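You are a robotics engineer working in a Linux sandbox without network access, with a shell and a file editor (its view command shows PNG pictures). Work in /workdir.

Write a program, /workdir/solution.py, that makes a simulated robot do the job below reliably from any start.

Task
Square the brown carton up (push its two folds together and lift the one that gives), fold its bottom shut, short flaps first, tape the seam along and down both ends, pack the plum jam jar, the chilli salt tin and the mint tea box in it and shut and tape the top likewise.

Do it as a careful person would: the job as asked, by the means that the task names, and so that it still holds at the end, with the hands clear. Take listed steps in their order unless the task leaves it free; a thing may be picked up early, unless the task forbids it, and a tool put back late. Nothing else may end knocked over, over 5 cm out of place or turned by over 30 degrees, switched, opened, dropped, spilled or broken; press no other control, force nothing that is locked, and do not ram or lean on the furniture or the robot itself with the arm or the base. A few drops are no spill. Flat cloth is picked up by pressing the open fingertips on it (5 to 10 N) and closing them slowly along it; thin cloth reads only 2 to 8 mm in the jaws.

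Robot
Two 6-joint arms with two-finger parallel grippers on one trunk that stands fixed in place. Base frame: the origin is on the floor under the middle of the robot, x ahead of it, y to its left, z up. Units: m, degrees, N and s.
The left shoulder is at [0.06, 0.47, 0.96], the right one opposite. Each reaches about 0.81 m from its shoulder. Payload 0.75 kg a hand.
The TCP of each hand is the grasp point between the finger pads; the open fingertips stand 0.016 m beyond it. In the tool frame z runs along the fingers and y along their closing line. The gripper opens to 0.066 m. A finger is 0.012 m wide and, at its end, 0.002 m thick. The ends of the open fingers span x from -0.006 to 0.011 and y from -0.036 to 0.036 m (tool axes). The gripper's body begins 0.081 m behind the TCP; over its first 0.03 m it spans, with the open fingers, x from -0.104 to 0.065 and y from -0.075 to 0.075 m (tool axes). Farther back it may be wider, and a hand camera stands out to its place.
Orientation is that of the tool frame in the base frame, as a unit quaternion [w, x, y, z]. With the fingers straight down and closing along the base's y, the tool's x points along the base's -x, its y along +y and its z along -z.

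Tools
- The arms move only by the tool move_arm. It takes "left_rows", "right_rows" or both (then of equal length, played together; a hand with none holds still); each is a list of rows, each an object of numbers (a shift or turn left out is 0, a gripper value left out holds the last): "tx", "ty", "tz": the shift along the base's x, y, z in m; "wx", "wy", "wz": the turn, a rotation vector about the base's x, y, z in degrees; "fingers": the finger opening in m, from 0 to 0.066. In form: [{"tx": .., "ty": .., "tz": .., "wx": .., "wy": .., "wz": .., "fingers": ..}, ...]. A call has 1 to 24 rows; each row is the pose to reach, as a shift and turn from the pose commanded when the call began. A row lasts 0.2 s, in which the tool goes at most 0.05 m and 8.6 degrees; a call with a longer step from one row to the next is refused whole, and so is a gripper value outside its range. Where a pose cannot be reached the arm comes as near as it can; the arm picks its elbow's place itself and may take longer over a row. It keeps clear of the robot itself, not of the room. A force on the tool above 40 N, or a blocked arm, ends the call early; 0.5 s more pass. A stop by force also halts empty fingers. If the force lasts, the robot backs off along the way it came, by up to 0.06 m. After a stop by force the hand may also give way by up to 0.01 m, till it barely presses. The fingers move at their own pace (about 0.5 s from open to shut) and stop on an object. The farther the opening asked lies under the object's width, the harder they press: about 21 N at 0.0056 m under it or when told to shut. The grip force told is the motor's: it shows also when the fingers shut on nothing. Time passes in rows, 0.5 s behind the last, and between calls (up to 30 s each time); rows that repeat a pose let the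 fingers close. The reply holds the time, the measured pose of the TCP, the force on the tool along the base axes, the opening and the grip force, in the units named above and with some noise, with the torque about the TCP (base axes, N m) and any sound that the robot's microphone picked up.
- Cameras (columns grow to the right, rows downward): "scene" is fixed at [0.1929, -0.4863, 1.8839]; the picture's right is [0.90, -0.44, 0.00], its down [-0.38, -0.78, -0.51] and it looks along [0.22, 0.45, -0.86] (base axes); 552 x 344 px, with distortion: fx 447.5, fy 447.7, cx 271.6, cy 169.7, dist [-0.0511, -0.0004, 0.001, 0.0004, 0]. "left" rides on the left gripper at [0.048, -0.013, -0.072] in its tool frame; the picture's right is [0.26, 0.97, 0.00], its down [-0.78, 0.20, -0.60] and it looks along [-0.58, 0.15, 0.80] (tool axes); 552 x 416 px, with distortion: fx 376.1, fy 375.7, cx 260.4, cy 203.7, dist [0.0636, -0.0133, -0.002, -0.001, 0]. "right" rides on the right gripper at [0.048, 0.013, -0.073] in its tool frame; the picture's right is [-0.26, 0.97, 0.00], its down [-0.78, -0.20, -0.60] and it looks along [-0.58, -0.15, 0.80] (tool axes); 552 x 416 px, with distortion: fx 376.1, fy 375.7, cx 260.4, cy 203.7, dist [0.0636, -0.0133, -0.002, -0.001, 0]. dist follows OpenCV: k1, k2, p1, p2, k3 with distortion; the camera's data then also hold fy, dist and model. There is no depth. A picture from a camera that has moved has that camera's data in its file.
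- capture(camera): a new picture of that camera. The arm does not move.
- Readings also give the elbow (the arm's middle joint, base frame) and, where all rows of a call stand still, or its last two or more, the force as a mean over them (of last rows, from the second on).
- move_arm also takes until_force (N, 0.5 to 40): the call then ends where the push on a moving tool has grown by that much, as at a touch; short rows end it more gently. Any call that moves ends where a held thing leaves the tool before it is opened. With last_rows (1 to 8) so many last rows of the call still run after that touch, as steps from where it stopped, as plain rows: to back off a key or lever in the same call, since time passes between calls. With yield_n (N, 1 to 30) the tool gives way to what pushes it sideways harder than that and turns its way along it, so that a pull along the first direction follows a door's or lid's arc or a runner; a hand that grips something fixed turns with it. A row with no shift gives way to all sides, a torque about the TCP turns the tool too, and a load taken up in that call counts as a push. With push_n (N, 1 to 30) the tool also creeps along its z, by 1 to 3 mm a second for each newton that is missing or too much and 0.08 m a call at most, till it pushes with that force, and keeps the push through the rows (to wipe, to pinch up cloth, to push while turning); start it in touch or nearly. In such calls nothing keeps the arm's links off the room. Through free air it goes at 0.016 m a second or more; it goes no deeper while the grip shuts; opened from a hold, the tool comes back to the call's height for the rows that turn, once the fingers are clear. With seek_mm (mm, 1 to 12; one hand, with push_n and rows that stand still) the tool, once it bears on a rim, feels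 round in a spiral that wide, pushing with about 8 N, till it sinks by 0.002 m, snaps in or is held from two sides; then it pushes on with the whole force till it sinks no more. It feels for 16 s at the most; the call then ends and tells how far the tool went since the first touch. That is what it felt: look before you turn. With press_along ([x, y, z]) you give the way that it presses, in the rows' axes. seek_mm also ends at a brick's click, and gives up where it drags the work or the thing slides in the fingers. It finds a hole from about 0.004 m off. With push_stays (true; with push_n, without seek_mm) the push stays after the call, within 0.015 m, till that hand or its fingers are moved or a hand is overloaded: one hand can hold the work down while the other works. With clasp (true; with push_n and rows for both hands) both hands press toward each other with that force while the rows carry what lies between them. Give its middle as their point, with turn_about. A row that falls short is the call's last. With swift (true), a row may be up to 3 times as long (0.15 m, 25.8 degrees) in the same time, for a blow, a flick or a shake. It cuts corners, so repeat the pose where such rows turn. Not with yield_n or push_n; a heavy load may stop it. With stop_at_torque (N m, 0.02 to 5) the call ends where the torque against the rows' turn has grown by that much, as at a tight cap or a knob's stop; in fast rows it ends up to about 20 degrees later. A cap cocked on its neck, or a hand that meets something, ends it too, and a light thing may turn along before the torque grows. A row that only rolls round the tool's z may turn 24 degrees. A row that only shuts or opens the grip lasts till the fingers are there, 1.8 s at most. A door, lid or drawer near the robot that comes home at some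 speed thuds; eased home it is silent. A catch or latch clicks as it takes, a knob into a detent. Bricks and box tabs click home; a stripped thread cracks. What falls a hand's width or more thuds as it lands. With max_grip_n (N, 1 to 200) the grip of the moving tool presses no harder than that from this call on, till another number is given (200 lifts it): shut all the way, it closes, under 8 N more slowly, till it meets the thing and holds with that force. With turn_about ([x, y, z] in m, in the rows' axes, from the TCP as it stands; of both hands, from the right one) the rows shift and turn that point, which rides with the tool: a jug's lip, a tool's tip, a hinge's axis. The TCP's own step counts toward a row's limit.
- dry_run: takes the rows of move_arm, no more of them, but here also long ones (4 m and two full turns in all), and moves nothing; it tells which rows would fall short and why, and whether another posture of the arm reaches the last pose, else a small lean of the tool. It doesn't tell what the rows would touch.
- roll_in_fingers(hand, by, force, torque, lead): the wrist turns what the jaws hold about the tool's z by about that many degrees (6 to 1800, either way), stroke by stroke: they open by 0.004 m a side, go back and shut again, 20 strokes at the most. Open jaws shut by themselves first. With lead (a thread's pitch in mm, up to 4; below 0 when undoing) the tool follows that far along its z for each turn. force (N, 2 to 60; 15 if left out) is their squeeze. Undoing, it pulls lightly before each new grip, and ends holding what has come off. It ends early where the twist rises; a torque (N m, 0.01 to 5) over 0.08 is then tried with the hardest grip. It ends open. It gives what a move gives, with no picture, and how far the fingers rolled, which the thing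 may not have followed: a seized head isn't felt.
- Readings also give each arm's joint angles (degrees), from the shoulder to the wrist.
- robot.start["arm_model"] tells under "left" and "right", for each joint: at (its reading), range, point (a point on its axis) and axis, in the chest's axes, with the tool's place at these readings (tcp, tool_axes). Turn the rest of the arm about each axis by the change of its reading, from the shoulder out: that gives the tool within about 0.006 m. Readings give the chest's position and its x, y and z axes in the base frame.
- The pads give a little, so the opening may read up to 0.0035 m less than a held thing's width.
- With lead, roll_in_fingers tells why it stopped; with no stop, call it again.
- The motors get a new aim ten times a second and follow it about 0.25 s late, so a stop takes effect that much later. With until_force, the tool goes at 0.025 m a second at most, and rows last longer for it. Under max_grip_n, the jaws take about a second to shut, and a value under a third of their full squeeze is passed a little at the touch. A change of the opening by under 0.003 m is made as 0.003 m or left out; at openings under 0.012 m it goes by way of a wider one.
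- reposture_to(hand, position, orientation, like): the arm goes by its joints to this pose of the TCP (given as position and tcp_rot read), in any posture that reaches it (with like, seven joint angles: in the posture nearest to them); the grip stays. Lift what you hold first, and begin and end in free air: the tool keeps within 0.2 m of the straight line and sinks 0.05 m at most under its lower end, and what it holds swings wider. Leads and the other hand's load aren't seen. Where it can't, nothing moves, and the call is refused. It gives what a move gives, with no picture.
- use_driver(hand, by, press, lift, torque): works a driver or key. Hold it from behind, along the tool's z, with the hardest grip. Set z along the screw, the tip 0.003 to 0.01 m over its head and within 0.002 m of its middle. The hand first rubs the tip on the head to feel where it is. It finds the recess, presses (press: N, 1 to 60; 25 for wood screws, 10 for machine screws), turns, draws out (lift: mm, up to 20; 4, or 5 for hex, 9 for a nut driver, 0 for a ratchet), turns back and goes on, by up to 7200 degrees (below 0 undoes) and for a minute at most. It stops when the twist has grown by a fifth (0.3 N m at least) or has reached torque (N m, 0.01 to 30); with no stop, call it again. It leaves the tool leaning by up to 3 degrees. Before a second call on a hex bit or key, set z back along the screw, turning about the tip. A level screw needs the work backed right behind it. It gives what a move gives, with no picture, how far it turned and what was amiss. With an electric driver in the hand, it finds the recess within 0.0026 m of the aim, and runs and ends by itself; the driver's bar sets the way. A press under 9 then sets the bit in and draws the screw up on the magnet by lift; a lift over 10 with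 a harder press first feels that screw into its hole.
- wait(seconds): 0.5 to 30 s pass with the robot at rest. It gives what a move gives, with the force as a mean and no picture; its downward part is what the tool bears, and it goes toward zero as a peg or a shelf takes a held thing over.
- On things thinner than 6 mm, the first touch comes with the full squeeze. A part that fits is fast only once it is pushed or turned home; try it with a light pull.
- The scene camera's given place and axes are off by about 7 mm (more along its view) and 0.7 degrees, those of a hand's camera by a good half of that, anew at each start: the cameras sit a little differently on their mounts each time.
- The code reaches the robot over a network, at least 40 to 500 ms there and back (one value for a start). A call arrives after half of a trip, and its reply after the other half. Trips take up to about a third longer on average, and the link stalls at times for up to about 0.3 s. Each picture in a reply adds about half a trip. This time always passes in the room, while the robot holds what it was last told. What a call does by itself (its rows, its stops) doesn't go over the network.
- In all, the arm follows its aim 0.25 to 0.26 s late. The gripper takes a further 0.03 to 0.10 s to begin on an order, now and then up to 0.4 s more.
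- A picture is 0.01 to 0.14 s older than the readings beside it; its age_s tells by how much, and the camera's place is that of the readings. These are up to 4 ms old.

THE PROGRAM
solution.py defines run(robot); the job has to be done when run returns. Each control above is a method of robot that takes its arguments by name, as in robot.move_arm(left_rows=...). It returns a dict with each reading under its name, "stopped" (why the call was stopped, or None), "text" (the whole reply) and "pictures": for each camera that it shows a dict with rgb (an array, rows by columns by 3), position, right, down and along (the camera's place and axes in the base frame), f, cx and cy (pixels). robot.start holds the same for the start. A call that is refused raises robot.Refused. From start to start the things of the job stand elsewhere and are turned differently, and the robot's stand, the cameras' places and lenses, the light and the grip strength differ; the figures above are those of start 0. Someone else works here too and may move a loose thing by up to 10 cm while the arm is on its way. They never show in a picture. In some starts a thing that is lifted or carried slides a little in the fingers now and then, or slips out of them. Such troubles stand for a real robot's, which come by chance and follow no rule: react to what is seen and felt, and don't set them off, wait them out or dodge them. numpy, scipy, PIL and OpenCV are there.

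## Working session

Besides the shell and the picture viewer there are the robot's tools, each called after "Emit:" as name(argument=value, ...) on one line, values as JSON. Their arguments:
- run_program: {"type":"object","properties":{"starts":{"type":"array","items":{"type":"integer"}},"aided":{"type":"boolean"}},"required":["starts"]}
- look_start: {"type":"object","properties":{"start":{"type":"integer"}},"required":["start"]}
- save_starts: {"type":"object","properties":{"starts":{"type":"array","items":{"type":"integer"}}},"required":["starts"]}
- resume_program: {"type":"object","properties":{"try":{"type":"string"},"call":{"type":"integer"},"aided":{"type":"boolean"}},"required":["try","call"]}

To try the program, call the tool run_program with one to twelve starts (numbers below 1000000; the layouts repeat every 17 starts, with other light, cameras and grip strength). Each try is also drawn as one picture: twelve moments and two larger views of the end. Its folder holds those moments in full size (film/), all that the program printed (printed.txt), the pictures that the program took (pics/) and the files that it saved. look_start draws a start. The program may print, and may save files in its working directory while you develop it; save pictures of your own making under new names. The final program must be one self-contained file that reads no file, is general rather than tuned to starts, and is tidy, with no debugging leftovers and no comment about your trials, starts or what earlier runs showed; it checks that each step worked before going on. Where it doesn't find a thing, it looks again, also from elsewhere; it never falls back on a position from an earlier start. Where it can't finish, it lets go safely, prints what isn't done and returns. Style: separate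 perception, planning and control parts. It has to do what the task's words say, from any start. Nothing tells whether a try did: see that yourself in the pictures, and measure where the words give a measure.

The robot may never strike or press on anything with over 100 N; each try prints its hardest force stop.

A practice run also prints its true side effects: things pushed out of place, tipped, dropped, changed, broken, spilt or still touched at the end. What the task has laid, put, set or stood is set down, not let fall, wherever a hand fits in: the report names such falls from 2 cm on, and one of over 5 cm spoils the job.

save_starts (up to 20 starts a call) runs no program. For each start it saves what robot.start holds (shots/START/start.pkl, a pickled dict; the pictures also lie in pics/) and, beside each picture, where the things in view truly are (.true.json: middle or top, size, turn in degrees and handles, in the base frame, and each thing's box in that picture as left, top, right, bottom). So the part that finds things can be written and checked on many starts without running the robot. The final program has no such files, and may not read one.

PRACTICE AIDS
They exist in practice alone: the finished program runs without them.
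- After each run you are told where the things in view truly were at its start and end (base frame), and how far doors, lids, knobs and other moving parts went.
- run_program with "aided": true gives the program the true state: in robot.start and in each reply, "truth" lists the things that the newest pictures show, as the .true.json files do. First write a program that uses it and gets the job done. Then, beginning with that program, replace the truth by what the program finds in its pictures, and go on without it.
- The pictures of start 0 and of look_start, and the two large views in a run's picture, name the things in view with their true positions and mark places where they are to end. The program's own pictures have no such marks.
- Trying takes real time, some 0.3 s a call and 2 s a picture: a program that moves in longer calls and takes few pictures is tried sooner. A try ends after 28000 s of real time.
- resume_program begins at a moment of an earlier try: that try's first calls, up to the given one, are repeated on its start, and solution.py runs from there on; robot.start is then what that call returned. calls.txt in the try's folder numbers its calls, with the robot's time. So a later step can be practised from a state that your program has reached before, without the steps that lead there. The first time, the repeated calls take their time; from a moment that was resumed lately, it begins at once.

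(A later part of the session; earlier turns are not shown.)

```bash
cd /workdir && cat src/f_job.py | sed -n 1,340p
```

```text
# ======================================================================================
# The job
# ======================================================================================

VANTAGES = (0 * Z, -0.14 * X, 0.17 * Y, -0.17 * Y)      # where a hand looks for it, from that place
UNTAPED = {"near end": 3, "near half": 5, "far half": 5, "far end": 3}      # spots of the tape's path without tape


def require(condition, otherwise):
    if not condition:
        raise Trouble(otherwise)


class Bench:
    """Keeps track of the things on the table, and brings the hands to them."""

    def __init__(self, robot):
        self.arms = Arms(robot)
        self.eyes = Eyes(robot, self.arms)
        self.cartons = []               # what the carton may be like, the likeliest first
        self.gun, self.gun_home, self.hold = None, None, None
        self.gun_fell = False
        self.things = {}                # those that still stand outside

    @property
    def carton(self):
        return self.cartons[0]

    def expect(self, carton):
        self.cartons = [carton, self.carton]

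    def obstacles(self, but=None):
        if self.gun is None:
            return [CLUTTER, leaflet_zone()]
        things = [self.carton, *self.things.values()] + ([] if self.hold else [self.gun])
        return [leaflet_zone(self.gun_home)] + [box for thing in things if thing is not but for box in thing.boxes()]

    def travel(self, targets, but=None):
        self.arms.travel(targets, self.obstacles(but))

    def step_aside(self, *hands):
        self.travel({hand: ASIDE for hand in hands})

    def locate(self, name, find, guesses, hands, spare):
        """Looks near the guesses and widely round them; then again, with a spare hand from several places."""
        vantages = [guesses[0].centre + shift for shift in VANTAGES if spare]
        while True:
            views = self.eyes.views(hands)
            found, share = track(find, views, guesses)
            if share > SURE:
                return found
            require(vantages, f"the {name} is not to be seen")
            if len(vantages) == len(VANTAGES):
                self.step_aside(*spare)
            hands = spare[:1]
            with suppress(OutOfReach):
                self.travel({hands[0]: overlooking(hands[0], vantages.pop(0))})

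    def see_carton(self, hands=(LEFT, RIGHT), spare=()):
        carton = self.locate("carton", find_carton, self.cartons, hands, spare)
        self.cartons = [carton if carton.attitude == "flat" else replace(carton, play=np.minimum(carton.play, 8))]

    def see_gun(self, hands=(LEFT,), spare=(LEFT,)):
        def find(views, gun, radius):
            if radius == NEARBY:
                return find_gun(views, gun, radius, 14)
            return best_fit(find_gun(views, replace(gun, flipped=side), 0.3, 180) for side in {False, self.gun_fell})

        self.gun = self.locate("tape gun", find, [self.gun], hands, spare)

    def see_thing(self, item, hands=(RIGHT,)):
        self.things[item] = self.locate(item.name, find_standing, [self.things[item]], hands, (RIGHT,))

    def approach(self, hover, look):
        """Goes to the poses that hover() gives and looks from there, till the thing is where they expect it."""
        for _ in range(4):
            self.travel(hover())
            look()
            if all(np.linalg.norm(reachable(hand, pose).p - self.arms.goal(hand).p) < 0.015
                   for hand, pose in hover().items()):
                return
        raise Trouble("a thing does not stay where it is")

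    def approach_carton(self, hover):
        attitude = self.carton.attitude

        def look():
            self.see_carton()
            require(self.carton.attitude == attitude, "the carton does not lie as it did")

        self.approach(lambda: hover(self.carton), look)

    def survey(self):
        """Finds all things, and learns the errors of the arms and cameras from views of the flat carton."""
        self.gun = None
        self.travel(both(lambda hand: PARKED))
        for hand in SIDE:
            self.arms.reposture(hand, PARKED)
        flat, share = find_flat([self.eyes.view(SCENE)])
        if share < SURE:
            self.travel({LEFT: overlooking(LEFT, vec(0.4, 0.05, TABLE))})
            flat, share = find_flat(self.eyes.views([LEFT]))
        require(share > SURE, "the flat carton is not to be seen")
        views = []
        for hand in SIDE:
            for q in calibration_postures(hand, flat):
                self.travel({hand: q})
                views.append(self.eyes.view(hand))
            self.travel({hand: PARKED})
        scene = self.eyes.view(SCENE)
        again, share = fit_pose([scene], flat_shape, flat)
        require(share > SURE and np.linalg.norm(again.centre - flat.centre) < 0.003, "the carton has been moved")
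        self.eyes.errors, flat = calibrate(scene, views, again)
        for hand in SIDE:
            self.arms.set_errors(hand, self.eyes.errors[hand][6:12], self.eyes.errors[hand][12:] / 1000)
        self.cartons = [flat]
        self.things = {item: self.locate(item.name, lambda views, thing, _: find_standing(views, thing, 0.33),
                                         [Standing(vec(0.45, -0.27, TRAY + item.height), 0, item)], (), (RIGHT,))
                       for item in ITEMS}
        self.gun = self.locate("tape gun", lambda views, gun, _: find_gun(views, gun, 0.28, 60),
                               [Gun(vec(0.58, 0.32, GUN_HEIGHT), 0)], (), (LEFT,))


class Job(Bench):
    """The steps of the job. Each looks first at what is left to do, so that it can be tried again."""

    def __init__(self, robot):
        super().__init__(robot)
        self.slots, self.carried = None, None
        self.bare = None                # how many spots in each part of the tape's path lack tape

    # ---- The tape gun ----

    def grip_handle(self, grasp):
        """Takes the gun's handle in a grip so light that the gun can swing in it."""
        arms = self.arms
        arms.move(LEFT, shifted(grasp, 0.045 * Z))
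        arms.settle(LEFT)
        arms.move(LEFT, grasp, speed=0.012)
        arms.settle(LEFT)
        arms.grip([LEFT], 0.0, max_grip_n=13)
        require(0.016 < arms.width(LEFT) < 0.028, "the fingers have missed the tape gun's handle")

    def release_handle(self, place):
        self.arms.grip([LEFT], 0.05)
        self.gun, self.hold = place, None
        self.arms.shift({LEFT: 0.05 * Z}, speed=0.012)

    def take_gun(self):
        """Lifts the gun, which swings down till its handle rests against the hand."""
        arms = self.arms
        self.approach(lambda: {LEFT: gun_hover(gun_grasp(self.gun))}, self.see_gun)
        self.gun_home = self.gun_home or self.gun
        self.grip_handle(gun_grasp(self.gun))
        self.set_hold(HANGING)
        arms.shift({LEFT: 0.165 * Z}, speed=0.01)
        arms.grip([LEFT], 0.0, max_grip_n=200)
        require(arms.width(LEFT) > 0.016, "the tape gun has left the hand")

    def set_hold(self, hold):
        self.hold = hold
        self.arms.carry(LEFT, gun_load(hold))

    def put_gun(self, place):
        """Lays the gun down nose first; it swings back in the fingers as the handle sinks."""
        arms, skew = self.arms, wrap(heading(gun_grasp(place).R[:, 0]) - place.yaw)
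        middle = place.point(*GUN_MIDDLE)
        place = Gun(middle + rz(skew) @ (place.centre - middle), place.yaw + skew)
        end = gun_grasp(place)._replace(opening=0.0)
        self.travel({LEFT: shifted(end, place.axes @ vec(0.02, 0, 0.16))})
        arms.move(LEFT, shifted(end, place.axes @ vec(0.02, 0, 0.11)))
        arms.settle(LEFT)
        arms.move(LEFT, shifted(end, place.axes @ vec(0.008, 0, 0.05)), speed=0.008)
        arms.carry(LEFT, NO_LOAD._replace(weight=2.0))
        arms.move(LEFT, end, speed=0.006)
        arms.carry(LEFT, NO_LOAD)
        arms.move(LEFT, end)
        self.release_handle(place)
        arms.move(LEFT, gun_hover(gun_grasp(place)))
        self.see_gun()

    def recover_gun(self):
        """Finds the fallen gun, and sees to it that the left hand can take it again."""
        def overlook():
            return {LEFT: overlooking(LEFT, self.gun.point(*GUN_MIDDLE))}

        self.see_gun(())
        self.approach(overlook, self.see_gun)
        if not handy(self.gun, self.obstacles(but=self.gun)):
            self.relay_gun()
            self.approach(overlook, self.see_gun)
        require(handy(self.gun, self.obstacles(but=self.gun)), "the tape gun does not lie ready to hand")
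        self.gun_fell = False

    def relay_gun(self):
        """Lifts the gun by the end of its handle till it dangles, and lays it out the right way up."""
        arms = self.arms
        grasp, laying = relaying(self.gun, self.obstacles(but=self.gun))
        self.travel({LEFT: shifted(grasp, 0.1 * Z)})
        self.grip_handle(grasp)
        arms.carry(LEFT, DANGLING)
        arms.shift({LEFT: 0.3 * Z}, speed=0.015)
        self.travel({LEFT: laying[0]}, but=self.gun)
        arms.carry(LEFT, NO_LOAD._replace(weight=2.0))
        arms.move(LEFT, *laying, speed=0.012)
        arms.carry(LEFT, NO_LOAD)
        self.release_handle(GUN_REST)

    # ---- Squaring the carton up and standing it bottom up ----

    def lay_out(self):
        """Drags the flat carton to where there is room to square it."""
        arms = self.arms
        for _ in range(5):
            place, crowded = squaring_place(self.carton, self.gun, self.things.values())
            if crowded and np.linalg.norm(self.gun.centre - GUN_REST.centre) > 0.03:
                self.take_gun()
                self.put_gun(GUN_REST)
                continue
            if (np.abs(self.carton.centre - place.centre) < (0.009, 0.015, 1)).all() and abs(wrap(self.carton.yaw)) < 4.5:
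                return
            self.approach_carton(lambda flat: raised(dragging(drag_stroke(flat, place))[0], 0.05))
            stroke = drag_stroke(self.carton, place)
            steps, press = dragging(stroke), both(lambda hand: -4 * Z)
            arms.follow([raised(steps[0], 0.008)])
            arms.follow(steps[:1], speed=0.005, push=press)
            self.expect(stroke[-1])
            arms.follow(steps[1:], speed=0.01, push=press)
            arms.shift(both(lambda hand: 0.005 * Z))
            arms.shift(both(lambda hand: 0.05 * Z))
            self.see_carton(spare=(LEFT, RIGHT))
        raise Trouble("the flat carton does not follow the fingers")

    def feel_table(self, flat):
        """Sets both hands' fingertips on the table beside the flat carton, which tells their true height."""
        arms = self.arms
        step = {LEFT: pinning(flat, 0.018, 0.001), RIGHT: shifted(hooking(flat, 2), flat.axes @ vec(0, -0.016, -0.001))}
        arms.follow([raised(step, 0.014)])
        arms.settle(LEFT, RIGHT)
        arms.follow([step], speed=0.005, push=both(lambda hand: -5.5 * Z))
        for hand in SIDE:
            arms.arm[hand].base = arms.arm[hand].base + arms.lack(hand)[2] * Z
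        arms.follow([{LEFT: pinning(flat, 0.012, 0.0075), RIGHT: step[RIGHT]}], speed=0.005)
        arms.settle(LEFT)

    def pin(self, flat):
        """Slides the left fingertips against the upper layer's edge and presses the lower layer down."""
        arms = self.arms
        for height in (0.0075, 0.009, 0.006):
            arms.move(LEFT, pinning(flat, 0.012, height), speed=0.005)
            arms.settle(LEFT)
            arms.move(LEFT, pinning(flat, -0.003, height), speed=0.004)
            arms.move(LEFT, pinning(flat, -0.003, 0.0045), push=-8.3 * Z)
            if abs(arms.lack(LEFT)[2]) < 0.002:
                return
            arms.move(LEFT, pinning(flat, -0.003, 0.014))
        raise Trouble("the left fingertips find no hold on the flat carton's lower layer")

    def square_up(self):
        arms = self.arms
        self.see_carton((), (LEFT, RIGHT))
        if self.carton.attitude == "flat":
            self.lay_out()
            self.approach_carton(lambda flat: raised({LEFT: pinning(flat, 0.018, 0), RIGHT: hooking(flat, 2)}, 0.06))
            flat = self.carton
            require(abs(flat.centre[0] - SQUARING_X) < 0.025 and abs(flat.yaw) < 10, "the flat carton has been moved")
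            self.feel_table(flat)
            self.pin(flat)
            arms.move(RIGHT, hooking(flat, 2), speed=0.004, push=hook_push(flat, 0))
            flat = replace(flat, centre=flat.centre - arms.lack(RIGHT)[1] * Y)
            self.expect(opened(flat, 90))
            for start, end in zip((2, 8, 15, 30, 60), (8, 15, 30, 60, 90)):
                arms.move(RIGHT, *(hooking(flat, angle) for angle in np.linspace(start, end, 4)),
                          speed=0.007, push=hook_push(flat, end))
            arms.move(RIGHT, *(hooking(flat, angle) for angle in np.linspace(90, 135, 8)), speed=0.01, push=vec(0, 1, -3))
            arms.wait(13)
            arms.shift({LEFT: 0.005 * Z})
            arms.move(LEFT, pinning(flat, 0.016, 0.012), pinning(flat, 0.03, 0.08), speed=0.012)
            arms.move(RIGHT, *(hooking(flat, angle) for angle in np.linspace(135, 78, 8)), speed=0.012)
            arms.shift({RIGHT: vec(0, -0.02, 0.04)})
            self.see_carton(spare=(LEFT, RIGHT))
        require(self.carton.attitude == "lying" and abs(self.carton.shear) < 12, "the carton has not opened square")

    def stand_up(self):
        arms = self.arms
        self.see_carton(spare=(LEFT, RIGHT))
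        if self.carton.attitude == "lying":
            self.approach_carton(lambda carton: pinching(carton, 0, 0.05, 0.04))
            arms.follow([pinching(self.carton, 0, 0.05)], speed=0.015)
            arms.grip(SIDE, 0.0, max_grip_n=200)
            steps, stood = standing_up(self.carton)
            self.expect(stood)
            arms.follow(steps, speed=0.025)
            arms.follow([pinching(stood, 90, 0.0)], speed=0.008)
            arms.grip(SIDE, 0.04)
            arms.follow([pinching_from_above(stood, 0.04), raised(pinching_from_above(stood, 0.04), 0.04)])
            self.see_carton(spare=(LEFT, RIGHT))
        require(self.carton.attitude == "bottom up", "the carton does not stand")
        self.bring_to_work()

    def bring_to_work(self):
        """Carries the standing carton by its upright flaps to the work place."""
        arms = self.arms
        self.approach_carton(lambda carton: raised(pinching_from_above(carton, 0.04), 0.04))
        arms.follow([pinching_from_above(self.carton, 0.04)], speed=0.015)
        arms.grip(SIDE, 0.0, max_grip_n=200)
        steps = spinning(self.carton)
        self.expect(moved_to(self.carton, WORK, 1, self.carton.centre[2]))
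        arms.follow(steps, speed=0.02)
        arms.grip(SIDE, 0.04)
        arms.shift(both(lambda hand: 0.04 * Z))
        self.see_carton(spare=(LEFT, RIGHT))
        require(self.carton.attitude == "bottom up", "the carton has fallen over")

    def centre_carton(self):
        """Takes the standing carton to its work place between the fingertips, if it is not near enough."""
        arms = self.arms
        require(self.carton.attitude in PLACES, "the carton has fallen over")
        if not strayed(self.carton):
            return
        self.approach_carton(lambda carton: raised(holding_ends(carton, 0.045), 0.03))
        carton, place = self.carton, PLACES[self.carton.attitude]
        arms.follow([holding_ends(carton, 0.012)], speed=0.02)
        arms.settle(LEFT, RIGHT)
        self.expect(moved_to(carton, place, 1, carton.centre[2]))
        for share, lift in ((0, 0), (0, 0.008), (0.25, 0.008), (0.5, 0.008), (0.75, 0.008), (1, 0.008), (1, 0)):
            moved = moved_to(carton, place, share, carton.centre[2] + lift)
            arms.follow([holding_ends(moved, 0)], speed=0.008, turn=4,
                        push=both(lambda hand: moved.axes @ Y * -7 * SIDE[hand]))
        arms.follow([holding_ends(self.carton, 0.012)], speed=0.005)
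        arms.follow([raised(holding_ends(self.carton, 0.06), 0.06)])
        self.see_carton(spare=(LEFT, RIGHT))
        require(not strayed(self.carton), "the carton is not at its work place")

    # ---- Folding ----

    def fold_short_bottom(self):
        """Folds the short flaps so far in that they spring back to about level."""
```

```bash
cd /workdir && cat src/f_job.py | sed -n 340,760p
```

```text
        """Folds the short flaps so far in that they spring back to about level."""
        arms = self.arms
        self.approach_carton(lambda carton: raised(overfolding(carton, 0, 0.025), 0.04))
        carton = self.carton
        arms.follow([overfolding(carton, 0, 0.014)])
        self.cartons = [replace(carton, upper=(88, 88, 0, 0), play=(40, 40, 8, 8))]
        arms.follow([overfolding(carton, angle) for angle in np.linspace(0, 170, 12)], speed=0.02)
        arms.wait(6)
        arms.follow([overfolding(carton, angle) for angle in np.linspace(170, 70, 6)], speed=0.02)
        arms.follow([raised(overfolding(carton, 50), 0.07)])
        self.see_carton(spare=(LEFT, RIGHT))
        require(min(self.carton.upper[:2]) > 65, "the short flaps do not stay down")

    def shut_bottom(self):
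        """The right hand props the empty carton, low on the outer flap, while the left one folds the inner."""
        arms = self.arms
        if max(self.carton.upper[2:]) < 25 and min(self.carton.upper[:2]) < 65:
            self.fold_short_bottom()

        def hover(carton):
            return {LEFT: before_long(carton, LEFT), RIGHT: propping(carton, 0, 0.024)}

        self.approach_carton(lambda carton: raised(hover(carton), 0.04))
        carton = self.carton
        arms.follow([hover(carton)])
        arms.settle(LEFT, RIGHT)
        self.cartons = [replace(carton, upper=(90, 90, 45, 45), play=(0, 0, 48, 48))]
        for inner, outer, prop in ((15, 3, 2.7), (30, 7, 3.4), (45, 11, 4.2), (60, 12, 4), (75, 10, 2)):
            inner = max(inner, rest_angle(carton, LEFT))
            arms.follow([{LEFT: folding_long(carton, LEFT, inner), RIGHT: propping(carton, outer)}], speed=0.01,
                        push={LEFT: flap_push(carton, LEFT, inner), RIGHT: carton.axes @ X * -prop})
        arms.follow([{LEFT: folding_long(carton, LEFT, 90, 0.055), RIGHT: propping(carton, 4, 0.012)}], speed=0.008,
                    push={LEFT: -13 * Z})
        self.fold_outer(carton)

    def shut_top(self):
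        """The right hand holds the short flaps down till the inner long flap covers them."""
        arms = self.arms
        straddle = max(self.carton.upper[2:]) < 25
        if straddle:
            self.tuck_short_top()
        carton = self.carton
        self.travel({LEFT: shifted(before_long(carton, LEFT), 0.03 * Z)})
        arms.move(LEFT, before_long(carton, LEFT))
        arms.settle(LEFT)
        arms.move(LEFT, *(folding_long(carton, LEFT, angle, np.interp(angle, [30, 60], [0.06, 0.04]))
                          for angle in np.linspace(rest_angle(carton, LEFT), 72, 9)), speed=0.012, push=-2 * Z)
        self.cartons = [replace(carton, upper=(90, 90, 50, carton.upper[OUTER]), play=(0, 0, 48, 48))]
        if straddle:
            arms.shift({RIGHT: carton.axes @ vec(0.012, -0.004, 0.04)}, speed=0.012)
            arms.move(RIGHT, shifted(arms.goal(RIGHT), carton.axes @ vec(0.04, -0.04, 0.075))._replace(opening=0.0))
        arms.move(LEFT, *(folding_long(carton, LEFT, angle, 0.052) for angle in (80, 90)), speed=0.012, push=-10 * Z)
        self.travel({RIGHT: shifted(before_long(carton, RIGHT), 0.05 * Z)})
        self.fold_outer(carton)

    def tuck_short_top(self):
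        arms = self.arms

        def hover(carton):
            return tucking(carton, min(*carton.upper[:2], 40), 0.02)

        self.approach_carton(lambda carton: raised(hover(carton), 0.045))
        carton = self.carton
        arms.follow([hover(carton)])
        arms.settle(LEFT, RIGHT)
        self.cartons = [replace(carton, upper=(60, 60, *carton.upper[2:]), play=(48, 48, 8, 8))]
        arms.follow([tucking(carton, angle) for angle in np.linspace(min(*carton.upper[:2], 40), 104, 10)],
                    speed=0.012, push=both(lambda hand: -2 * Z))
        arms.follow([{LEFT: tucking(carton, 104, radius=0.04, along=-0.005)[LEFT], RIGHT: straddling(carton, 0.004)}],
                    speed=0.008, push={LEFT: -6 * Z, RIGHT: -3 * Z})
        arms.move(RIGHT, straddling(carton, 0.014), speed=0.005, push=-9 * Z)
        arms.shift({LEFT: carton.axes @ vec(0, 0.03, 0.03)})
        arms.shift({LEFT: carton.axes @ vec(0, 0.04, 0.07)})

    def fold_outer(self, carton):
        """The left fingers pin the carton while the right ones fold the outer flap and take over both long flaps."""
        arms = self.arms
        arms.move(RIGHT, before_long(carton, RIGHT))
        for angle in np.linspace(rest_angle(carton, RIGHT), 68, 5)[1:]:
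            arms.move(RIGHT, folding_long(carton, RIGHT, angle), speed=0.012, push=flap_push(carton, RIGHT, angle))
            require(np.linalg.norm(arms.lack(RIGHT)) < 0.024, "the outer flap does not give")
        arms.move(RIGHT, barring(carton, height=0.018), speed=0.008, push=carton.axes @ vec(-4, 0, -7))
        arms.move(RIGHT, barring(carton), speed=0.008, push=-13 * Z)
        arms.shift({LEFT: 0.012 * Z})
        arms.shift({LEFT: carton.axes @ vec(-0.06, 0.03, 0.08)})
        self.press_bar(carton)
        self.see_carton((LEFT,))

    def press_bar(self, carton):
        self.arms.move(RIGHT, barring(carton), speed=0.008, push=-17 * Z)
        require(abs(self.arms.lack(RIGHT)[2]) < 0.012, "the long flaps do not go down")
        self.cartons = [replace(carton, upper=SHUT, play=(0, 0, 0, 0))]

    # ---- Taping ----

    def roll(self, stations, ahead=0.0, down=0.0, across=0.0, speed=0.006, turn=4):
        """Takes the roller through (along, height, lean) stations, pushing ahead and down with so many newtons."""
        self.arms.move(LEFT, *(rolling(self.hold, self.carton, *station, across) for station in stations),
                       push=self.carton.axes @ vec(0, ahead, -down), speed=speed, turn=turn)
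        require(self.arms.width(LEFT) > 0.016, "the tape gun has left the hand")

    def roller(self, hand=None):
        """Where the roller is over the top: across the seam, along it and above it."""
        hand = hand or self.arms.pose(LEFT)
        return (hand.p + hand.R @ self.hold.roller - self.carton.on_top(0, 0)) @ self.carton.axes

    def correct_roller(self, error):
        """Takes the roller to be farther across, along and up by that much than was thought."""
        shift = self.arms.goal(LEFT).R.T @ self.carton.axes @ error
        self.set_hold(self.hold._replace(roller=self.hold.roller + shift))

    def see_roller(self):
        """Finds the seam, and the roller as it presses on the top, with the right camera. Tells whether it did."""
        view, (across, along, _) = self.eyes.view(RIGHT, [RIGHT]), self.roller()
        roller, share = find_roller(view, self.carton.on_top(across, along, ROLLER), self.arms.pose(LEFT).R @ self.hold.axes)
        seen, sure = find_seam(view, self.carton)
        if min(share - 0.15, sure) < SURE:
            return False
        self.correct_roller(((roller - seen.centre) @ seen.axes[:, 0] - self.roller(self.arms.goal(LEFT))[0]) * X)
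        return True

    def aim_roller(self):
        """Sets the roller down lightly beside the seam, to feel and see how the gun hangs."""
        self.travel({LEFT: rolling(self.hold, self.carton, -0.075, 0.05, 0, -0.057)})
        self.roll([(-0.07, 0.024, 0)], across=-0.057, speed=0.012)
        self.roll([(-0.067, ROLLER, 0)], 0, 5.5, -0.057)
        for along, across in ((-0.063, -0.057), (-0.058, -0.066), (-0.054, -0.05)):
            self.correct_roller((self.roller()[2] - ROLLER) * -Z)
            self.roll([(along, ROLLER, 0)], 0, 5.5, across)
            if self.see_roller():
                return
        raise Trouble("the roller is not to be seen by the seam")

    def lay(self, part, start, stations, ahead, down):
        """Rolls through stations; if no tape is heard to unwind, again, harder and a little to each side."""
        self.arms.heard = ""
        for harder, across in ((1, 0), (1.2, 0.007), (1.2, -0.007)):
            if start or across:
                self.roll([start or stations[0]], 0, 0 if start else 3, across, 0.012)
            self.roll(stations[:1], ahead * harder, down * harder, across)
            self.roll(stations[1:], ahead * harder, down * harder, across)
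            if "rip" in self.arms.heard or not self.bare[part]:
                self.correct_roller(-across * X)
                return True
        return False

    def tape_near_end(self):
        """Sticks the tape's end to the near wall and takes the roller round the edge."""
        self.roll([(-0.07, 0.03, 0)], across=self.roller()[0], speed=0.012)
        self.roll([(-0.145, 0.03, 0), (-0.14, -0.04, 0)], speed=0.025)
        self.correct_roller(0.005 * X)          # a push on this wall turns the gun aside in the fingers
        self.lay("near end", (-0.134, -0.05, 0), [(-WALL, -0.05, 0), (-WALL, -0.008, 0)], 8.5, -0.5)
        self.roll([(-WALL, 0.0, 0)], 3, -1)
        self.roll([(-0.122, 0.025, 0)])
        stuck = self.lay("near half", (-0.097, 0.025, 0), [(-0.097, ROLLER, 0), (-0.068, ROLLER, 0)], 0, 9)
        require(stuck or self.carton.taped, "the tape does not stick to the top")
        self.correct_roller((self.roller()[2] - ROLLER) * -Z)
        self.cartons = [replace(self.carton, taped=True)]

    def tape_seam(self):
        """The right fingers make way for the roller, and come back behind it."""
        arms = self.arms
        arms.shift({RIGHT: 0.008 * Z})
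        arms.move(RIGHT, barring(self.carton, -0.014, 0.025, 0.03), barring(self.carton, -0.025, 0.018, 0.065), speed=0.02)
        self.see_roller()
        arms.move(RIGHT, barring(self.carton, -0.04, 0.045, 0.07))
        self.lay("near half", None, [(-0.068, ROLLER, 0), (0, ROLLER, 10)], 0, 9)
        self.lay("far half", None, [(0, ROLLER, 10), (0.075, ROLLER, 22), (0.09, ROLLER, 28)], 0, 9)
        arms.move(RIGHT, barring(self.carton, -0.025, 0.02, -0.018), speed=0.025)
        arms.move(RIGHT, barring(self.carton, -0.025, 0, -0.018), speed=0.008, push=-17 * Z)

    def tape_far_end(self):
        """Rolls round the far edge and down the wall, then tips the blade onto the tape."""
        self.roll([(0.102, ROLLER, 35)], 0, 10)
        self.roll([(0.112, ROLLER, 42)], 0, 5)
        self.roll([(0.122, 0.006, 50), (0.126, -0.007, 58)], 0, 1.3)
        self.roll([(WALL, -0.008, 60)], -8.5, 0)
        pried = float(np.clip(WALL - self.roller()[1], 0, 0.016))       # the wall turns the gun in the fingers

        def height(wanted, lean):
            return wanted + 1.7 * pried * sind(lean)

        self.lay("far end", None, [(WALL, min(height(-0.024, 60), -0.008), 60), (WALL, height(-0.057, 60), 60)], -8.5, 0)
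        self.arms.heard = ""
        for lean in (48, 41, 35, 29, 23):
            self.roll([(WALL - pried, height(-0.054, lean), lean)], -4.2, 0.5, turn=3)
            if "snap" in self.arms.heard:
                break
        self.roll([(0.15, -0.04, 35)], speed=0.008)
        self.roll([(0.165, 0.04, 30)], speed=0.015)

    def see_shut(self, spare=()):
        """Looks at the carton, whose long flaps may have sprung open if they were shut."""
        if min(self.carton.upper) > 80:
            self.cartons = [self.carton, replace(self.carton, upper=(90, 90, 38, 38), play=(0, 0, 40, 40), taped=False)]
        self.see_carton(spare=spare)

    def lacking_tape(self):
        """Looks at the carton from both ends, and names the parts of the seam that want tape."""
        self.travel(both(lambda hand: inspecting(hand, self.carton)))
        self.see_shut()
        self.bare = find_bare(self.eyes.views(SIDE), self.carton) if self.carton.taped else UNTAPED
        return [part for part, spots in self.bare.items() if spots]

    def close(self, shut, gun_place):
        """Shuts the upper flaps and tapes them, as far as that is still to do."""
        self.see_shut(spare=(LEFT, RIGHT))
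        self.centre_carton()
        if self.carton.taped and not self.lacking_tape():
            return
        if self.carton.taped:
            self.approach_carton(lambda carton: {RIGHT: barring(carton, height=0.04)})
            self.press_bar(self.carton)
        else:
            self.bare = UNTAPED
            shut()
        self.take_gun()
        self.aim_roller()
        self.tape_near_end()
        self.tape_seam()
        self.tape_far_end()
        self.arms.shift({RIGHT: 0.008 * Z})
        self.arms.shift({RIGHT: 0.06 * Z})
        self.put_gun(gun_place or self.gun_home)
        lacking = self.lacking_tape()
        require(not lacking, "tape is lacking at the " + " and the ".join(lacking))

    def close_bottom(self):
        self.close(self.shut_bottom, GUN_REST)

    def close_top(self):
        self.close(self.shut_top, None)

    # ---- Turning over and packing ----

    def turn_over(self):
        arms = self.arms
        self.see_carton(spare=(LEFT, RIGHT))
        if self.carton.attitude == "bottom up":
            self.centre_carton()
            self.step_aside(LEFT, RIGHT)
            middle, yaw, _, slope = turning_over(self.carton)[0]
            hover = clasping(middle + 0.13 * Z, yaw, 0, slope, 0.04)
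            arms.reposture(RIGHT, arms.posture(RIGHT, hover[RIGHT], flipped=True))
            self.travel({LEFT: hover[LEFT]})
            self.see_carton()
            stages = turning_over(self.carton)
            arms.follow([clasping(*stages[0], 0.016)])
            arms.settle(LEFT, RIGHT)
            self.expect(replace(PACKING, shear=-self.carton.shear, play=(8, 8, 8, 8)))
            for stage in stages:
                arms.follow([clasping(*stage, 0.001)], speed=0.008, turn=5,
                            push=both(lambda hand: -7 * SIDE[hand] * rz(stage[1]) @ Y))
            middle, yaw, turned, slope = stages[-1]
            arms.follow([clasping(middle, yaw, turned, slope, 0.012)], speed=0.005)
            arms.follow([clasping(middle + 0.065 * Z, yaw, turned, -25, 0.025),
                         clasping(middle + 0.17 * Z, yaw, turned, -30, 0.05)])
            arms.reposture(RIGHT, ASIDE)
            self.see_carton(spare=(LEFT, RIGHT))
        require(self.carton.attitude == "upright", "the carton has not turned over")

    def spread_flaps(self):
        """Bends the top flaps outwards, to make room for the hand."""
        arms = self.arms
        self.centre_carton()
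        for walls in (SHORT_FLAP, LONG_FLAP):
            self.approach_carton(lambda carton: raised(spreading(carton, walls, 17), 0.06))
            carton = self.carton
            arms.follow([spreading(carton, walls, 17)])
            bent_out = np.isin(range(4), list(walls.values()))
            self.cartons = [replace(carton, upper=tuple(np.where(bent_out, -24, carton.upper)), play=tuple(4 + 20 * bent_out))]
            arms.follow([spreading(carton, walls, angle) for angle in np.linspace(0, -65, 5)], speed=0.01)
            arms.follow([spreading(carton, walls, angle) for angle in np.linspace(-40, 0, 4)], speed=0.015)
            arms.shift(both(lambda hand: 0.06 * Z))
        self.step_aside(LEFT, RIGHT)
        self.cartons = [replace(self.carton, play=(28, 28, 28, 28))]
        self.see_carton((), (LEFT, RIGHT))
        require(max(self.carton.upper) < -8, "the top flaps do not stay spread")

    def pick(self, item):
        arms = self.arms

        def grasp():
            thing = self.things[item]
            return thing_grasp(thing, self.slots[item].tilt, self.obstacles(but=thing))

        self.approach(lambda: {RIGHT: drawn_back(grasp().pose, 0.118 - item.height)}, lambda: self.see_thing(item))
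        taken = grasp()
        arms.move(RIGHT, shifted(taken.pose, 0.035 * Z))
        arms.settle(RIGHT)
        arms.move(RIGHT, taken.pose, speed=0.012)
        arms.grip([RIGHT], 0.0, max_grip_n=item.grip)
        require(0.044 < arms.width(RIGHT) < 0.056, f"the fingers have missed the {item.name}")
        self.carried = taken
        arms.carry(RIGHT, thing_load(self.things.pop(item), taken.pose))
        arms.shift({RIGHT: 0.08 * Z}, speed=0.015)

    def set_down(self, place):
        """Stands the carried thing at a place below the hand."""
        arms, pose = self.arms, setting(self.carried, place)
        arms.move(RIGHT, shifted(pose, 0.075 * Z), speed=0.025)
        arms.settle(RIGHT)
        arms.move(RIGHT, shifted(pose, 0.012 * Z), speed=0.012)
        arms.carry(RIGHT, NO_LOAD)
        arms.move(RIGHT, shifted(pose, -0.001 * Z), speed=0.005)
        arms.grip([RIGHT], OPEN)
        self.things[place.item], self.carried = place, None
        arms.move(RIGHT, shifted(arms.goal(RIGHT), 0.03 * Z), drawn_back(arms.goal(RIGHT), 0.058), speed=0.015)

    def pack(self, item):
        def slot():
            return in_slot(self.carton, item, self.slots[item])

        def packed():
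            return np.linalg.norm((self.things[item].centre - slot().centre)[:2]) < 0.014

        self.slots = self.slots or share_slots(self.things.values())
        self.see_carton((), (RIGHT,))
        self.centre_carton()
        self.see_thing(item, ())
        if not packed():
            self.pick(item)
            self.approach(lambda: {RIGHT: shifted(setting(self.carried, slot()), 0.17 * Z)},
                          lambda: self.see_carton((RIGHT,)))
            self.set_down(slot())
            self.see_thing(item)
            require(packed(), f"the {item.name} does not stand in its place in the carton")
            self.arms.shift({RIGHT: 0.11 * Z})
        del self.things[item]

    def return_gun(self):
        middle = self.gun.point(*GUN_MIDDLE) - self.gun_home.point(*GUN_MIDDLE)
        if np.linalg.norm(middle) > 0.04 or abs(wrap(self.gun.yaw - self.gun_home.yaw)) > 26:
            self.take_gun()
            self.put_gun(self.gun_home)

    def finish(self):
        self.travel(both(lambda hand: PARKED))

    def steps(self):
        return [("finding the things", self.survey),
                ("squaring the carton up", self.square_up),
                ("standing it bottom up", self.stand_up),
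                ("shutting and taping its bottom", self.close_bottom),
                ("turning it over", self.turn_over),
                ("spreading its top flaps", self.spread_flaps),
                *((f"packing the {item.name}", lambda item=item: self.pack(item)) for item in ITEMS),
                ("shutting and taping its top", self.close_top),
                ("putting the tape gun back", self.return_gun),
                ("taking the hands away", self.finish)]

    def note_losses(self):
        """Takes what has left a hand to lie beneath it."""
        arms = self.arms
        if self.carried and arms.width(RIGHT) < 0.04:
            thing, self.carried = self.carried.thing, None
            self.things[thing.item] = replace(thing, centre=vec(*arms.pose(RIGHT).p[:2], thing.centre[2]))
        if arms.arm[LEFT].load.weight and arms.width(LEFT) < 0.014:
            self.gun, self.hold, self.gun_fell = Gun(vec(*arms.pose(LEFT).p[:2], GUN_HEIGHT), 0), None, True

    def let_go(self):
        """Takes the hands off the carton and clear of it, sets down what they hold and picks up a fallen gun."""
        arms = self.arms
        self.note_losses()
        laden = [hand for hand, load in ((LEFT, self.hold), (RIGHT, self.carried)) if load]
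        free = [hand for hand in SIDE if hand not in laden]
        for hand in free:
            arms.carry(hand, NO_LOAD)
        gripping = [hand for hand in free if 0.001 < arms.width(hand) < 0.06]
        if gripping:
            arms.follow([{hand: arms.goal(hand)._replace(opening=min(OPEN, arms.width(hand) + 0.03)) for hand in gripping}])
        with suppress(OutOfReach):
            arms.shift(both(lambda hand: 0.01 * Z if hand in laden else -0.06 * arms.goal(hand).R[:, 2]), speed=0.012)
        for hand in SIDE:
            if arms.pose(hand).p[2] < 1.0:
                arms.shift({hand: (1.0 - arms.pose(hand).p[2]) * Z}, speed=0.02)
        for hand in free:
            arms.reposture(hand, ASIDE)
        if self.hold:
            self.put_gun(GUN_REST)
        if self.carried:
            self.travel({RIGHT: shifted(self.carried.pose._replace(opening=0.0), 0.1 * Z)})
            self.set_down(self.carried.thing)
        for hand in laden:
            arms.reposture(hand, ASIDE)
        if self.gun_fell:
            self.recover_gun()

    def succeeds(self, name, action):
        try:
            action()
        except (Trouble, self.arms.robot.Refused) as trouble:
            print(f"Trouble in {name}: {trouble}.")
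            return False
        return True

    def attempt(self, name, step):
        """Tries a step, letting go after each failure. Tells whether it was done."""
        for _ in range(4):
            if self.succeeds(name, step):
                return True
            if not any(self.succeeds("letting go", self.let_go) for _ in range(3)):
                break
        return False


def run(robot):
    job = Job(robot)
    steps = job.steps()
    while steps and job.attempt(*steps[0]):
        steps.pop(0)
    print("Not done: " + "; ".join(name for name, _ in steps) + "." if steps else "The job is done.")
```

```bash
cd /workdir && cat src/c_perception2.py; sed -n 1,18p src/c_perception.py; sed -n 228,334p src/c_perception.py
```

```text
def gun_edges():
    """Rims of the roll, its core and the roller, and the edges of the handle."""
    rim = GUN_ROLL + 0.024 * Z
    segments = (circle_segments(rim, 0.0535, STEP, 20) + circle_segments(rim, 0.0363, DARK_LINE, 20)
                + circle_segments(0.024 * Z, 0.0125, STEP, 6))
    segments += [((-0.288, y, z), (-0.172, y, z), STEP) for y in (0.023, 0.044) for z in (0.0155, -0.0155)]
    segments += [((x, 0.026, 0.014), (x, 0.041, 0.014), STEP) for x in (-0.294, -0.167)]
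    return line_edges(segments, BOLD)


GUN_EDGES = gun_edges()
GUN_RED = (0.74, -0.11)
GUN_RED_SPOTS = np.array([vec(x, 0.0335, 0.015) for x in np.linspace(-0.28, -0.18, 6)]
                         + [GUN_ROLL + rz(turn) @ vec(0.024, 0, 0.024) for turn in range(0, 360, 60)])


def in_sight(gun, points):
    """Which points on the gun its side plate leaves to be seen from above."""
    return (points[:, 0] < -0.165) | (points[:, 1] > 0.07) | (not gun.flipped)


def gun_shape(gun):
    edges, handle = picked(GUN_EDGES, in_sight(gun, GUN_EDGES.points)), gun.boxes()[1]
    return placed(edges, gun.centre, gun.axes), [handle._replace(half=handle.half - 0.002)]


def top_shape(thing):
    """Rim of the top of a thing to pack."""
    half = thing.item.half
    sides = [(rz(turn) @ vec(half, -half, 0), rz(turn) @ vec(half, half, 0), STEP) for turn in range(0, 360, 90)]
    rim = line_edges(sides if thing.item.square else circle_segments(0 * Z, half, STEP), BOLD)
    return placed(rim, thing.centre, thing.axes), ()


def panel_edges(faces, ticks):
    """Sides and end of a panel whose half sizes are one, on some of its faces."""
    def spread(count):
        return (np.arange(count) + 0.5) * 2 / count - 1

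    rows = [(vec(side, up, face), Y, STEP, FAINT) for face in faces for side in (-1, 1) for up in spread(6)]
    rows += [(vec(along, 1, face), X, STEP, FAINT) for face in faces for along in spread(ticks)]
    return Edges(*map(np.array, zip(*rows)))


WALL_EDGES, FLAP_EDGES = panel_edges((-1,), 12), panel_edges((-1, 1), 12)


def panel_shape(box, edges):
    return placed(edges._replace(points=edges.points * box.half), box.centre, box.axes)


def carton_edges(boxes):
    parts = [panel_shape(box, WALL_EDGES if index < 4 else FLAP_EDGES) for index, box in enumerate(boxes)]
    return Edges(*map(np.concatenate, zip(*parts)))


SHUT_POINTS = carton_edges(Carton(0 * Z, 0, "upright", upper=SHUT).panels()).points
BESIDE_TAPE = (np.abs(SHUT_POINTS[:, 0]) > 0.028) | (SHUT_POINTS[:, 2] < 0)


def carton_shape(carton):
    boxes = carton.panels()
    return picked(carton_edges(boxes), BESIDE_TAPE if carton.taped else slice(None)), boxes


def shifts_within(radius, step):
    grid = table_grid((-radius, -radius), (radius, radius), step)
    return grid[np.linalg.norm(grid, axis=1) <= radius + 1e-6]


def best_fit(fits):
    return max(fits, key=lambda fit: fit[1])


def search_near(views, shape, thing, radius, turn, keep):
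    """The few likeliest poses within that many metres and degrees of where a thing was."""
    step = float(np.clip(radius / 8, 0.004, 0.008))
    return search(views, shape, thing, shifts_within(radius, step), np.linspace(-turn, turn, 2 * round(turn / 4) + 1), step, keep)


def track(find, views, guesses):
    """A thing near one of its likely places; or, if the views speak clearly more for that, farther off."""
    def likeliest(fits):
        return max(enumerate(fits), key=lambda pair: pair[1][1] + 0.05 * (pair[0] == 0))[1]

    near = likeliest(find(views, guess, NEARBY) for guess in guesses)
    if near[1] > CERTAIN:
        return near
    far = likeliest(find(views, guess, ANYWHERE) for guess in guesses)
    return likeliest([near, far, find(views, far[0], NEARBY)])


def likeness(views, tint, spots, places):
    """How well the views show a tint at all of some spots round each of many places, from 0 to 1."""
    total, count = 0, 1e-3
    for view in views:
        points = places[:, None] + spots
        red, green = np.moveaxis(view.tints(points) - tint, -1, 0)
        seen = view.sees(points.reshape(-1, 3)).reshape(red.shape)
        total += (seen * np.exp(-((red - 0.3 * green) / (0.11 + 0.15 * abs(tint[0]))) ** 2 - (green / 0.4) ** 2)).sum(1)
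        count += seen.sum(1)
    return total / np.maximum(count, len(spots) / 2)


def find_gun(views, gun, radius, turn):
    """The tape gun, by its red parts and its edges, within that many metres and degrees of where it was."""
    def redness(gun, shifts):
        spots = GUN_RED_SPOTS[in_sight(gun, GUN_RED_SPOTS)]
        return likeness(views, GUN_RED, spots @ gun.axes.T, gun.centre + shifts) ** 2

    step = float(np.clip(radius / 8, 0.004, 0.008))
    shifts, turns = shifts_within(radius, step), np.arange(-turn, turn + 1, 4.0)
    guesses = search(views, gun_shape, gun, shifts, turns, step, 3,
                     np.array([redness(nudged(gun, (0, 0, angle)), shifts) for angle in turns]))
    fits = [fit_pose(views, gun_shape, guess, (14, 10, 6, 4)) for guess in guesses]
    return best_fit((found, min(share, redness(found, np.zeros((1, 3)))[0] * 2)) for found, share in fits)


def find_standing(views, thing, radius):
    """A thing to pack, by its tint and its rim, within that many metres of where it was."""
    def alike(places):
        return likeness(views, thing.item.tint, np.array([rz(turn) @ X * 0.018 for turn in range(0, 360, 30)]), places)

    step = 0.004 if radius < 0.15 else 0.006
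    shifts = shifts_within(radius, step)
    turns = np.arange(-45, 45, 7.5) if thing.item.square else np.zeros(1)
    guesses = search(views, top_shape, thing, shifts, turns, step, 4, alike(thing.centre + shifts))
    fits = [fit_pose(views, top_shape, guess, (14, 10, 6, 4)) for guess in guesses]
    return best_fit((found, share * alike(found.centre[None])[0] ** 0.3) for found, share in fits)


def bent(carton, values):
    """The carton nudged by three values, sheared by the fourth, and with its upper flaps turned by the rest."""
    shear = carton.shear + values[3]
    rise = HALF_SHORT * (cosd(shear) - cosd(carton.shear)) * (carton.attitude == "lying")
    moved = nudged(carton, values)
    return replace(moved, centre=moved.centre + rise * Z, shear=shear, upper=tuple(carton.upper + values[4:]))


def scan_flaps(views, carton):
    """The carton with each upper flap at the angle, within its play, that the views bear out best."""
    def score(option):
        boxes = option.panels()
        return support(views, panel_shape(boxes[4 + wall], FLAP_EDGES), boxes, option.centre)[0]

    for wall in (INNER, OUTER, FAR, NEAR):
        turns = sorted(np.arange(-carton.play[wall], carton.play[wall] + 1, 4.0), key=abs)
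        carton = max((bent(carton, np.eye(8)[4 + wall] * turn) for turn in turns), key=score)
    return carton


def fit_carton(views, carton):
    """The squared carton moved and bent onto its edges in the views, and how well they bear it out."""
    def fitted(guess, play, reaches):
        spread = vec(0.01, 0.01, 4, 6, *np.clip(play, 0.5, 5))
        return bent(guess, fit_edges(views, lambda values: carton_shape(bent(guess, values)), spread, reaches)[0])

    carton = fitted(scan_flaps(views, fitted(carton, np.zeros(4), (12, 10, 7, 5))), carton.play, (10, 8, 6, 4))
    total, count = support(views, *carton_shape(carton), carton.centre)
    return carton, total / max(count, 100)


def find_carton(views, carton, radius):
    """The carton within that many metres of where it was, and how sure that is. Farther off, it may be bent too."""
    far = radius > NEARBY
    turn, keep = (40, 4) if far else (8, 2)
    if carton.attitude == "flat":
        guesses = search_near(views, flat_shape, carton, radius, turn, keep)
        return best_fit(fit_pose(views, flat_shape, guess, (12, 8, 6, 4)) for guess in guesses)
    guesses = search_near(views, carton_shape, carton, radius, turn, keep)
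    for shear in vec(-22, 0, 22) - carton.shear:
        if far and abs(shear) > 8 and carton.attitude != "upright" and not carton.taped:
            guesses += search_near(views, carton_shape, bent(carton, np.eye(8)[3] * shear), radius, turn, 1)
    fits = [fit_carton(views, guess) for guess in guesses]
    if far and best_fit(fits)[1] < SURE + 0.03 and any(carton.play):
        fits += [fit_carton(views, replace(guess, play=np.where(carton.play, 48, 0))) for guess in (carton, best_fit(fits)[0])]
    return best_fit(fits)


def find_roller(view, roller, axes):
    """The roller, by the leading half of its black end, level with where it is thought to be; and how sure that is."""
    rim = np.array([rz(turn) @ X for turn in range(-170, 11, 12)]) @ axes.T
    light = view.log.mean(2)
    for radius, step, width in ((0.022, 0.002, 0.0022), (0.004, 0.0005, 0.001)):
        places = roller + shifts_within(radius, step)
        inner, outer = (view.camera.project(places[:, None] - 0.026 * axes[:, 2] + rim * (0.011 + side * width))
                        for side in (-1, 1))
        seen = sample(light, inner) > 1
        scores = (np.clip((sample(light, outer) - sample(light, inner)) / 0.7, 0, 1) * seen).mean(1)
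        roller = places[scores.argmax()]
    return roller, scores.max()


def find_seam(view, carton):
    """The shut carton, moved onto its dark seam and its inner edge in a close view; and how sure that is."""
    def lines(turn, across):
        line = np.outer(np.arange(-0.09, 0.09, 0.004), rz(turn) @ Y) + vec(across, -0.02, 0)
        sideways = np.add.outer(shifts, (-0.0012, 0, 0.0012))[..., None, None] * X
        pixels = view.camera.project(carton.on_top(0, 0) + (line + sideways) @ carton.axes.T)
        return np.moveaxis(sample(view.log, pixels), 1, 0), sample(view.free, pixels).min(1) > 0.99

    shifts, fits = np.arange(-0.02, 0.02, 0.0003), []
    for turn in np.arange(-6, 6.1, 0.5):
        (before, on, after), _ = lines(turn, 0)
        seam = np.clip((np.minimum(before, after) - on).mean(-1) / 0.3, 0, 1).sum(1)
        (before, _, after), seen = lines(turn, -HALF_SHORT + 0.0005)
        edge = (np.clip(np.linalg.norm(after - before, axis=-1) / 0.25, 0, 1) * seen).sum(1)
        scores = seam + 0.6 * edge
        middle = carton.point(*vec(shifts[scores.argmax()], -0.02, 0) + rz(turn) @ Y * 0.02)
        fits.append((replace(carton, centre=middle, yaw=carton.yaw + turn), scores.max() / 12))
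    return best_fit(fits)


def find_bare(views, carton):
    """How many spots in each part of the tape's path have the colour of the card beside it, in all views of them."""
    wall, depths = HALF_LONG + BOARD / 2, (0.018, 0.03, 0.042)
    parts = {"near end": [(-wall, -depth) for depth in depths], "far end": [(wall, -depth) for depth in depths],
             "near half": [(-along, 0) for along in np.arange(0.01, 0.1, 0.02)],
             "far half": [(along, 0) for along in np.arange(0.01, 0.1, 0.02)]}
    body = Box(carton.centre, carton.axes, vec(HALF_SHORT, HALF_LONG, LONG_CREASE))

    def unlike(view, points):
        colours = sample(view.log, view.camera.project(points)).reshape(2, 2, 2, 3).mean(2)
        change = colours[:, 0] - colours[:, 1]
        return (np.linalg.norm(np.diff(change), axis=1) + 0.2 * np.abs(change.mean(1))).min()

    def bare(spot):
        points = np.array([carton.on_top(side * across, *spot) for side in (-1, 1) for across in (0.008, 0.014, 0.036, 0.042)])
        return max((unlike(view, points) for view in views if view.sees(points, [body]).all()), default=1) < 0.032

    return {part: sum(map(bare, spots)) for part, spots in parts.items()}


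class Eyes:
    """Takes pictures and knows the errors of the cameras."""

    def __init__(self, robot, arms):
        self.robot, self.arms = robot, arms
        self.errors = {name: np.zeros(len(spread)) for name, spread in ERROR_SPREAD.items()}

    def view(self, name, hiding=SIDE):
        picture = self.robot.capture(camera=name)["pictures"][name]
        parts = [part for hand in hiding for part in self.arms.parts(hand)]
        return View(name, picture, None if name == SCENE else self.arms.read(name), self.errors[name], parts)

    def views(self, hands):
        return [self.view(name) for name in (SCENE, *hands)]


# ======================================================================================
# Perception
# ======================================================================================

SCENE = "scene"
STEP, DARK_LINE, DARKER_LEFT = range(3)         # how an edge looks in a picture
TURNS = 12                                      # directions in which edges are mapped
FAINT, BOLD = 0.03, 0.12                        # least contrast of an edge of card, and of a coloured thing
SURE, CERTAIN = 0.5, 0.72                       # support by edges that confirms a thing, and that ends the search for it
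NEARBY, ANYWHERE = 0.02, 0.12                   # how far from its last place a thing is looked for

Edges = namedtuple("Edges", "points along kind contrast")
Match = namedtuple("Match", "index pixels normals tried")


@dataclass(frozen=True)
    slack = [max(1.0 if view.name == SCENE else 2.0, 0.0013 * view.scale(edges.points.mean(0))) for view in views]
    counts = [((np.abs(miss) < most).sum(), match.tried) for miss, most, match in zip(misses(values), slack, matches)]
    return values, np.sqrt(np.diag(covariance)) * spread, np.array(counts)


def edge_scores(view, maps, edges, shifts):
    """How well a view's edge maps bear out edges, for each of many shifts of them."""
    normals = image_normals(view.camera, edges)[1]
    turn = np.round(np.degrees(np.arctan2(normals[:, 1], normals[:, 0])) * TURNS / 180).astype(int) % TURNS
    pixels = view.camera.project(edges.points + shifts[:, None])
    height = view.free.shape[0]
    inside = (pixels[..., 1] > 0) & (pixels[..., 1] < height - 1)
    pixels[..., 1] += turn * height
    return (sample(maps, pixels) * inside).sum(1)


def table_grid(low, high, step):
    return np.array(list(product(np.arange(low[0], high[0] + 1e-6, step), np.arange(low[1], high[1] + 1e-6, step), [0])))


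def nudged(thing, values):
    """The thing shifted by the first two values and turned by the third."""
    return replace(thing, centre=thing.centre + vec(*values[:2], 0), yaw=wrap(thing.yaw + values[2]))


def support(views, edges, boxes, centre):
    """The sum of what the views show of edges there, one for each clear edge point; and how many points they see."""
    total, count = 0.0, 0
    for view in views:
        seen = picked(edges, view.sees(edges.points, boxes))
        if len(seen.points):
            total += edge_scores(view, view.maps_at(centre, 0.0035, 0.1), seen, np.zeros((1, 3)))[0] / 0.3
            count += len(seen.points)
    return total, count


def search(views, shape, thing, shifts, turns, step, keep, weights=1):
    """The few best poses, all unlike each other, among weighted shifts and turns of a thing with that shape."""
    scores = np.zeros((len(turns), len(shifts)))
    for view in views:
        maps = view.maps_at(thing.centre, 0.7 * step, shape(thing)[0].contrast.min())
        for row, turn in zip(scores, turns):
            edges, boxes = shape(nudged(thing, (0, 0, turn)))
            edges = picked(edges, slice(None, None, 2))
            if boxes:
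                edges = picked(edges, view.sees(edges.points, boxes))
            if len(edges.points):
                row += edge_scores(view, maps, edges, shifts)
    scores *= weights
    found = []
    for _ in range(keep):
        turn, shift = np.unravel_index(scores.argmax(), scores.shape)
        found.append(nudged(thing, (*shifts[shift, :2], turns[turn])))
        scores[np.ix_(np.abs(wrap(turns - turns[turn])) < 13, np.linalg.norm(shifts - shifts[shift], axis=1) < 2.5 * step)] = -9
    return found


def flat_shape(flat):
    return placed(FLAT_EDGES, flat.centre, flat.axes), ()


def fit_pose(views, shape, thing, reaches=(8, 6, 4, 3)):
    """The thing moved onto its edges in the views, and the share of its edge points that confirm it."""
    values, _, counts = fit_edges(views, lambda values: shape(nudged(thing, values)), vec(0.01, 0.01, 5), reaches)
    return nudged(thing, values), counts[:, 0].sum() / max(counts[:, 1].sum(), 0.5 * len(shape(thing)[0].points))


def find_flat(views):
    """The flat carton anywhere on the table."""
    guesses = search(views, flat_shape, Flat(TABLE * Z, 0), table_grid((0.26, -0.2), (0.62, 0.3), 0.01),
                     np.arange(-180, 180, 4.0), 0.01, 6)
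    return max((fit_pose(views, flat_shape, guess) for guess in guesses), key=lambda fit: fit[1])


HAND_SPREAD = vec(4, 4, 4, 0.45, 0.45, 0.45, 1, 1, 1, 3, 3, 4, 2.5, 2.5, 1.5)
ERROR_SPREAD = {SCENE: vec(6, 6, 9, 0.7, 0.7, 0.7), LEFT: HAND_SPREAD, RIGHT: HAND_SPREAD}


def register(view, flat):
    """Moves a hand's camera to where it sees the flat carton as its picture does. Tells how well that went."""
    fits, given = [], view.camera
    for guess in search([view], flat_shape, flat, table_grid((-0.06, -0.06), (0.06, 0.06), 0.006),
                        np.arange(-14, 14.1, 2), 0.008, 3):
        view.camera = first = given.moved(flat.centre - guess.centre, rz(flat.yaw - guess.yaw), guess.centre)
        counts = fit_edges([view], lambda values: flat_shape(flat), vec(0.01, 0.01, 0.015, 4, 4, 4), (14, 10, 7, 5, 4),
                           lambda _, values: first.moved(values[:3], from_rotvec(values[3:]), flat.centre))[2][0]
        fits.append((counts[0] / max(counts[1], 80), view.camera))
        view.camera = given
    share, view.camera = max(fits, key=lambda fit: fit[0])
    return share


def calibrate(scene, hand_views, flat):
    """Errors of the cameras' mounts and of the joints, and the true place of the flat carton that all views show."""
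    views = [scene] + [view for view in hand_views if register(view, flat) > 0.55]
    ends = np.cumsum([3] + [len(spread) for spread in ERROR_SPREAD.values()])

    def errors(values):
        return dict(zip(ERROR_SPREAD, np.split(values, ends)[1:]))

    values, _, counts = fit_edges(views, lambda values: flat_shape(nudged(flat, values)),
                                  np.r_[0.03, 0.03, 3, np.concatenate(list(ERROR_SPREAD.values()))], (5, 10, 6, 4, 4),
                                  lambda view, values: view.corrected(errors(values)[view.name]))
    agreeing = [view.name for view, (good, tried) in zip(views, counts) if good > 0.5 * tried]
    if SCENE not in agreeing or min(map(agreeing.count, SIDE)) < 5:
        raise Trouble("the views of the flat carton do not agree")
    return errors(values), nudged(flat, values)
```

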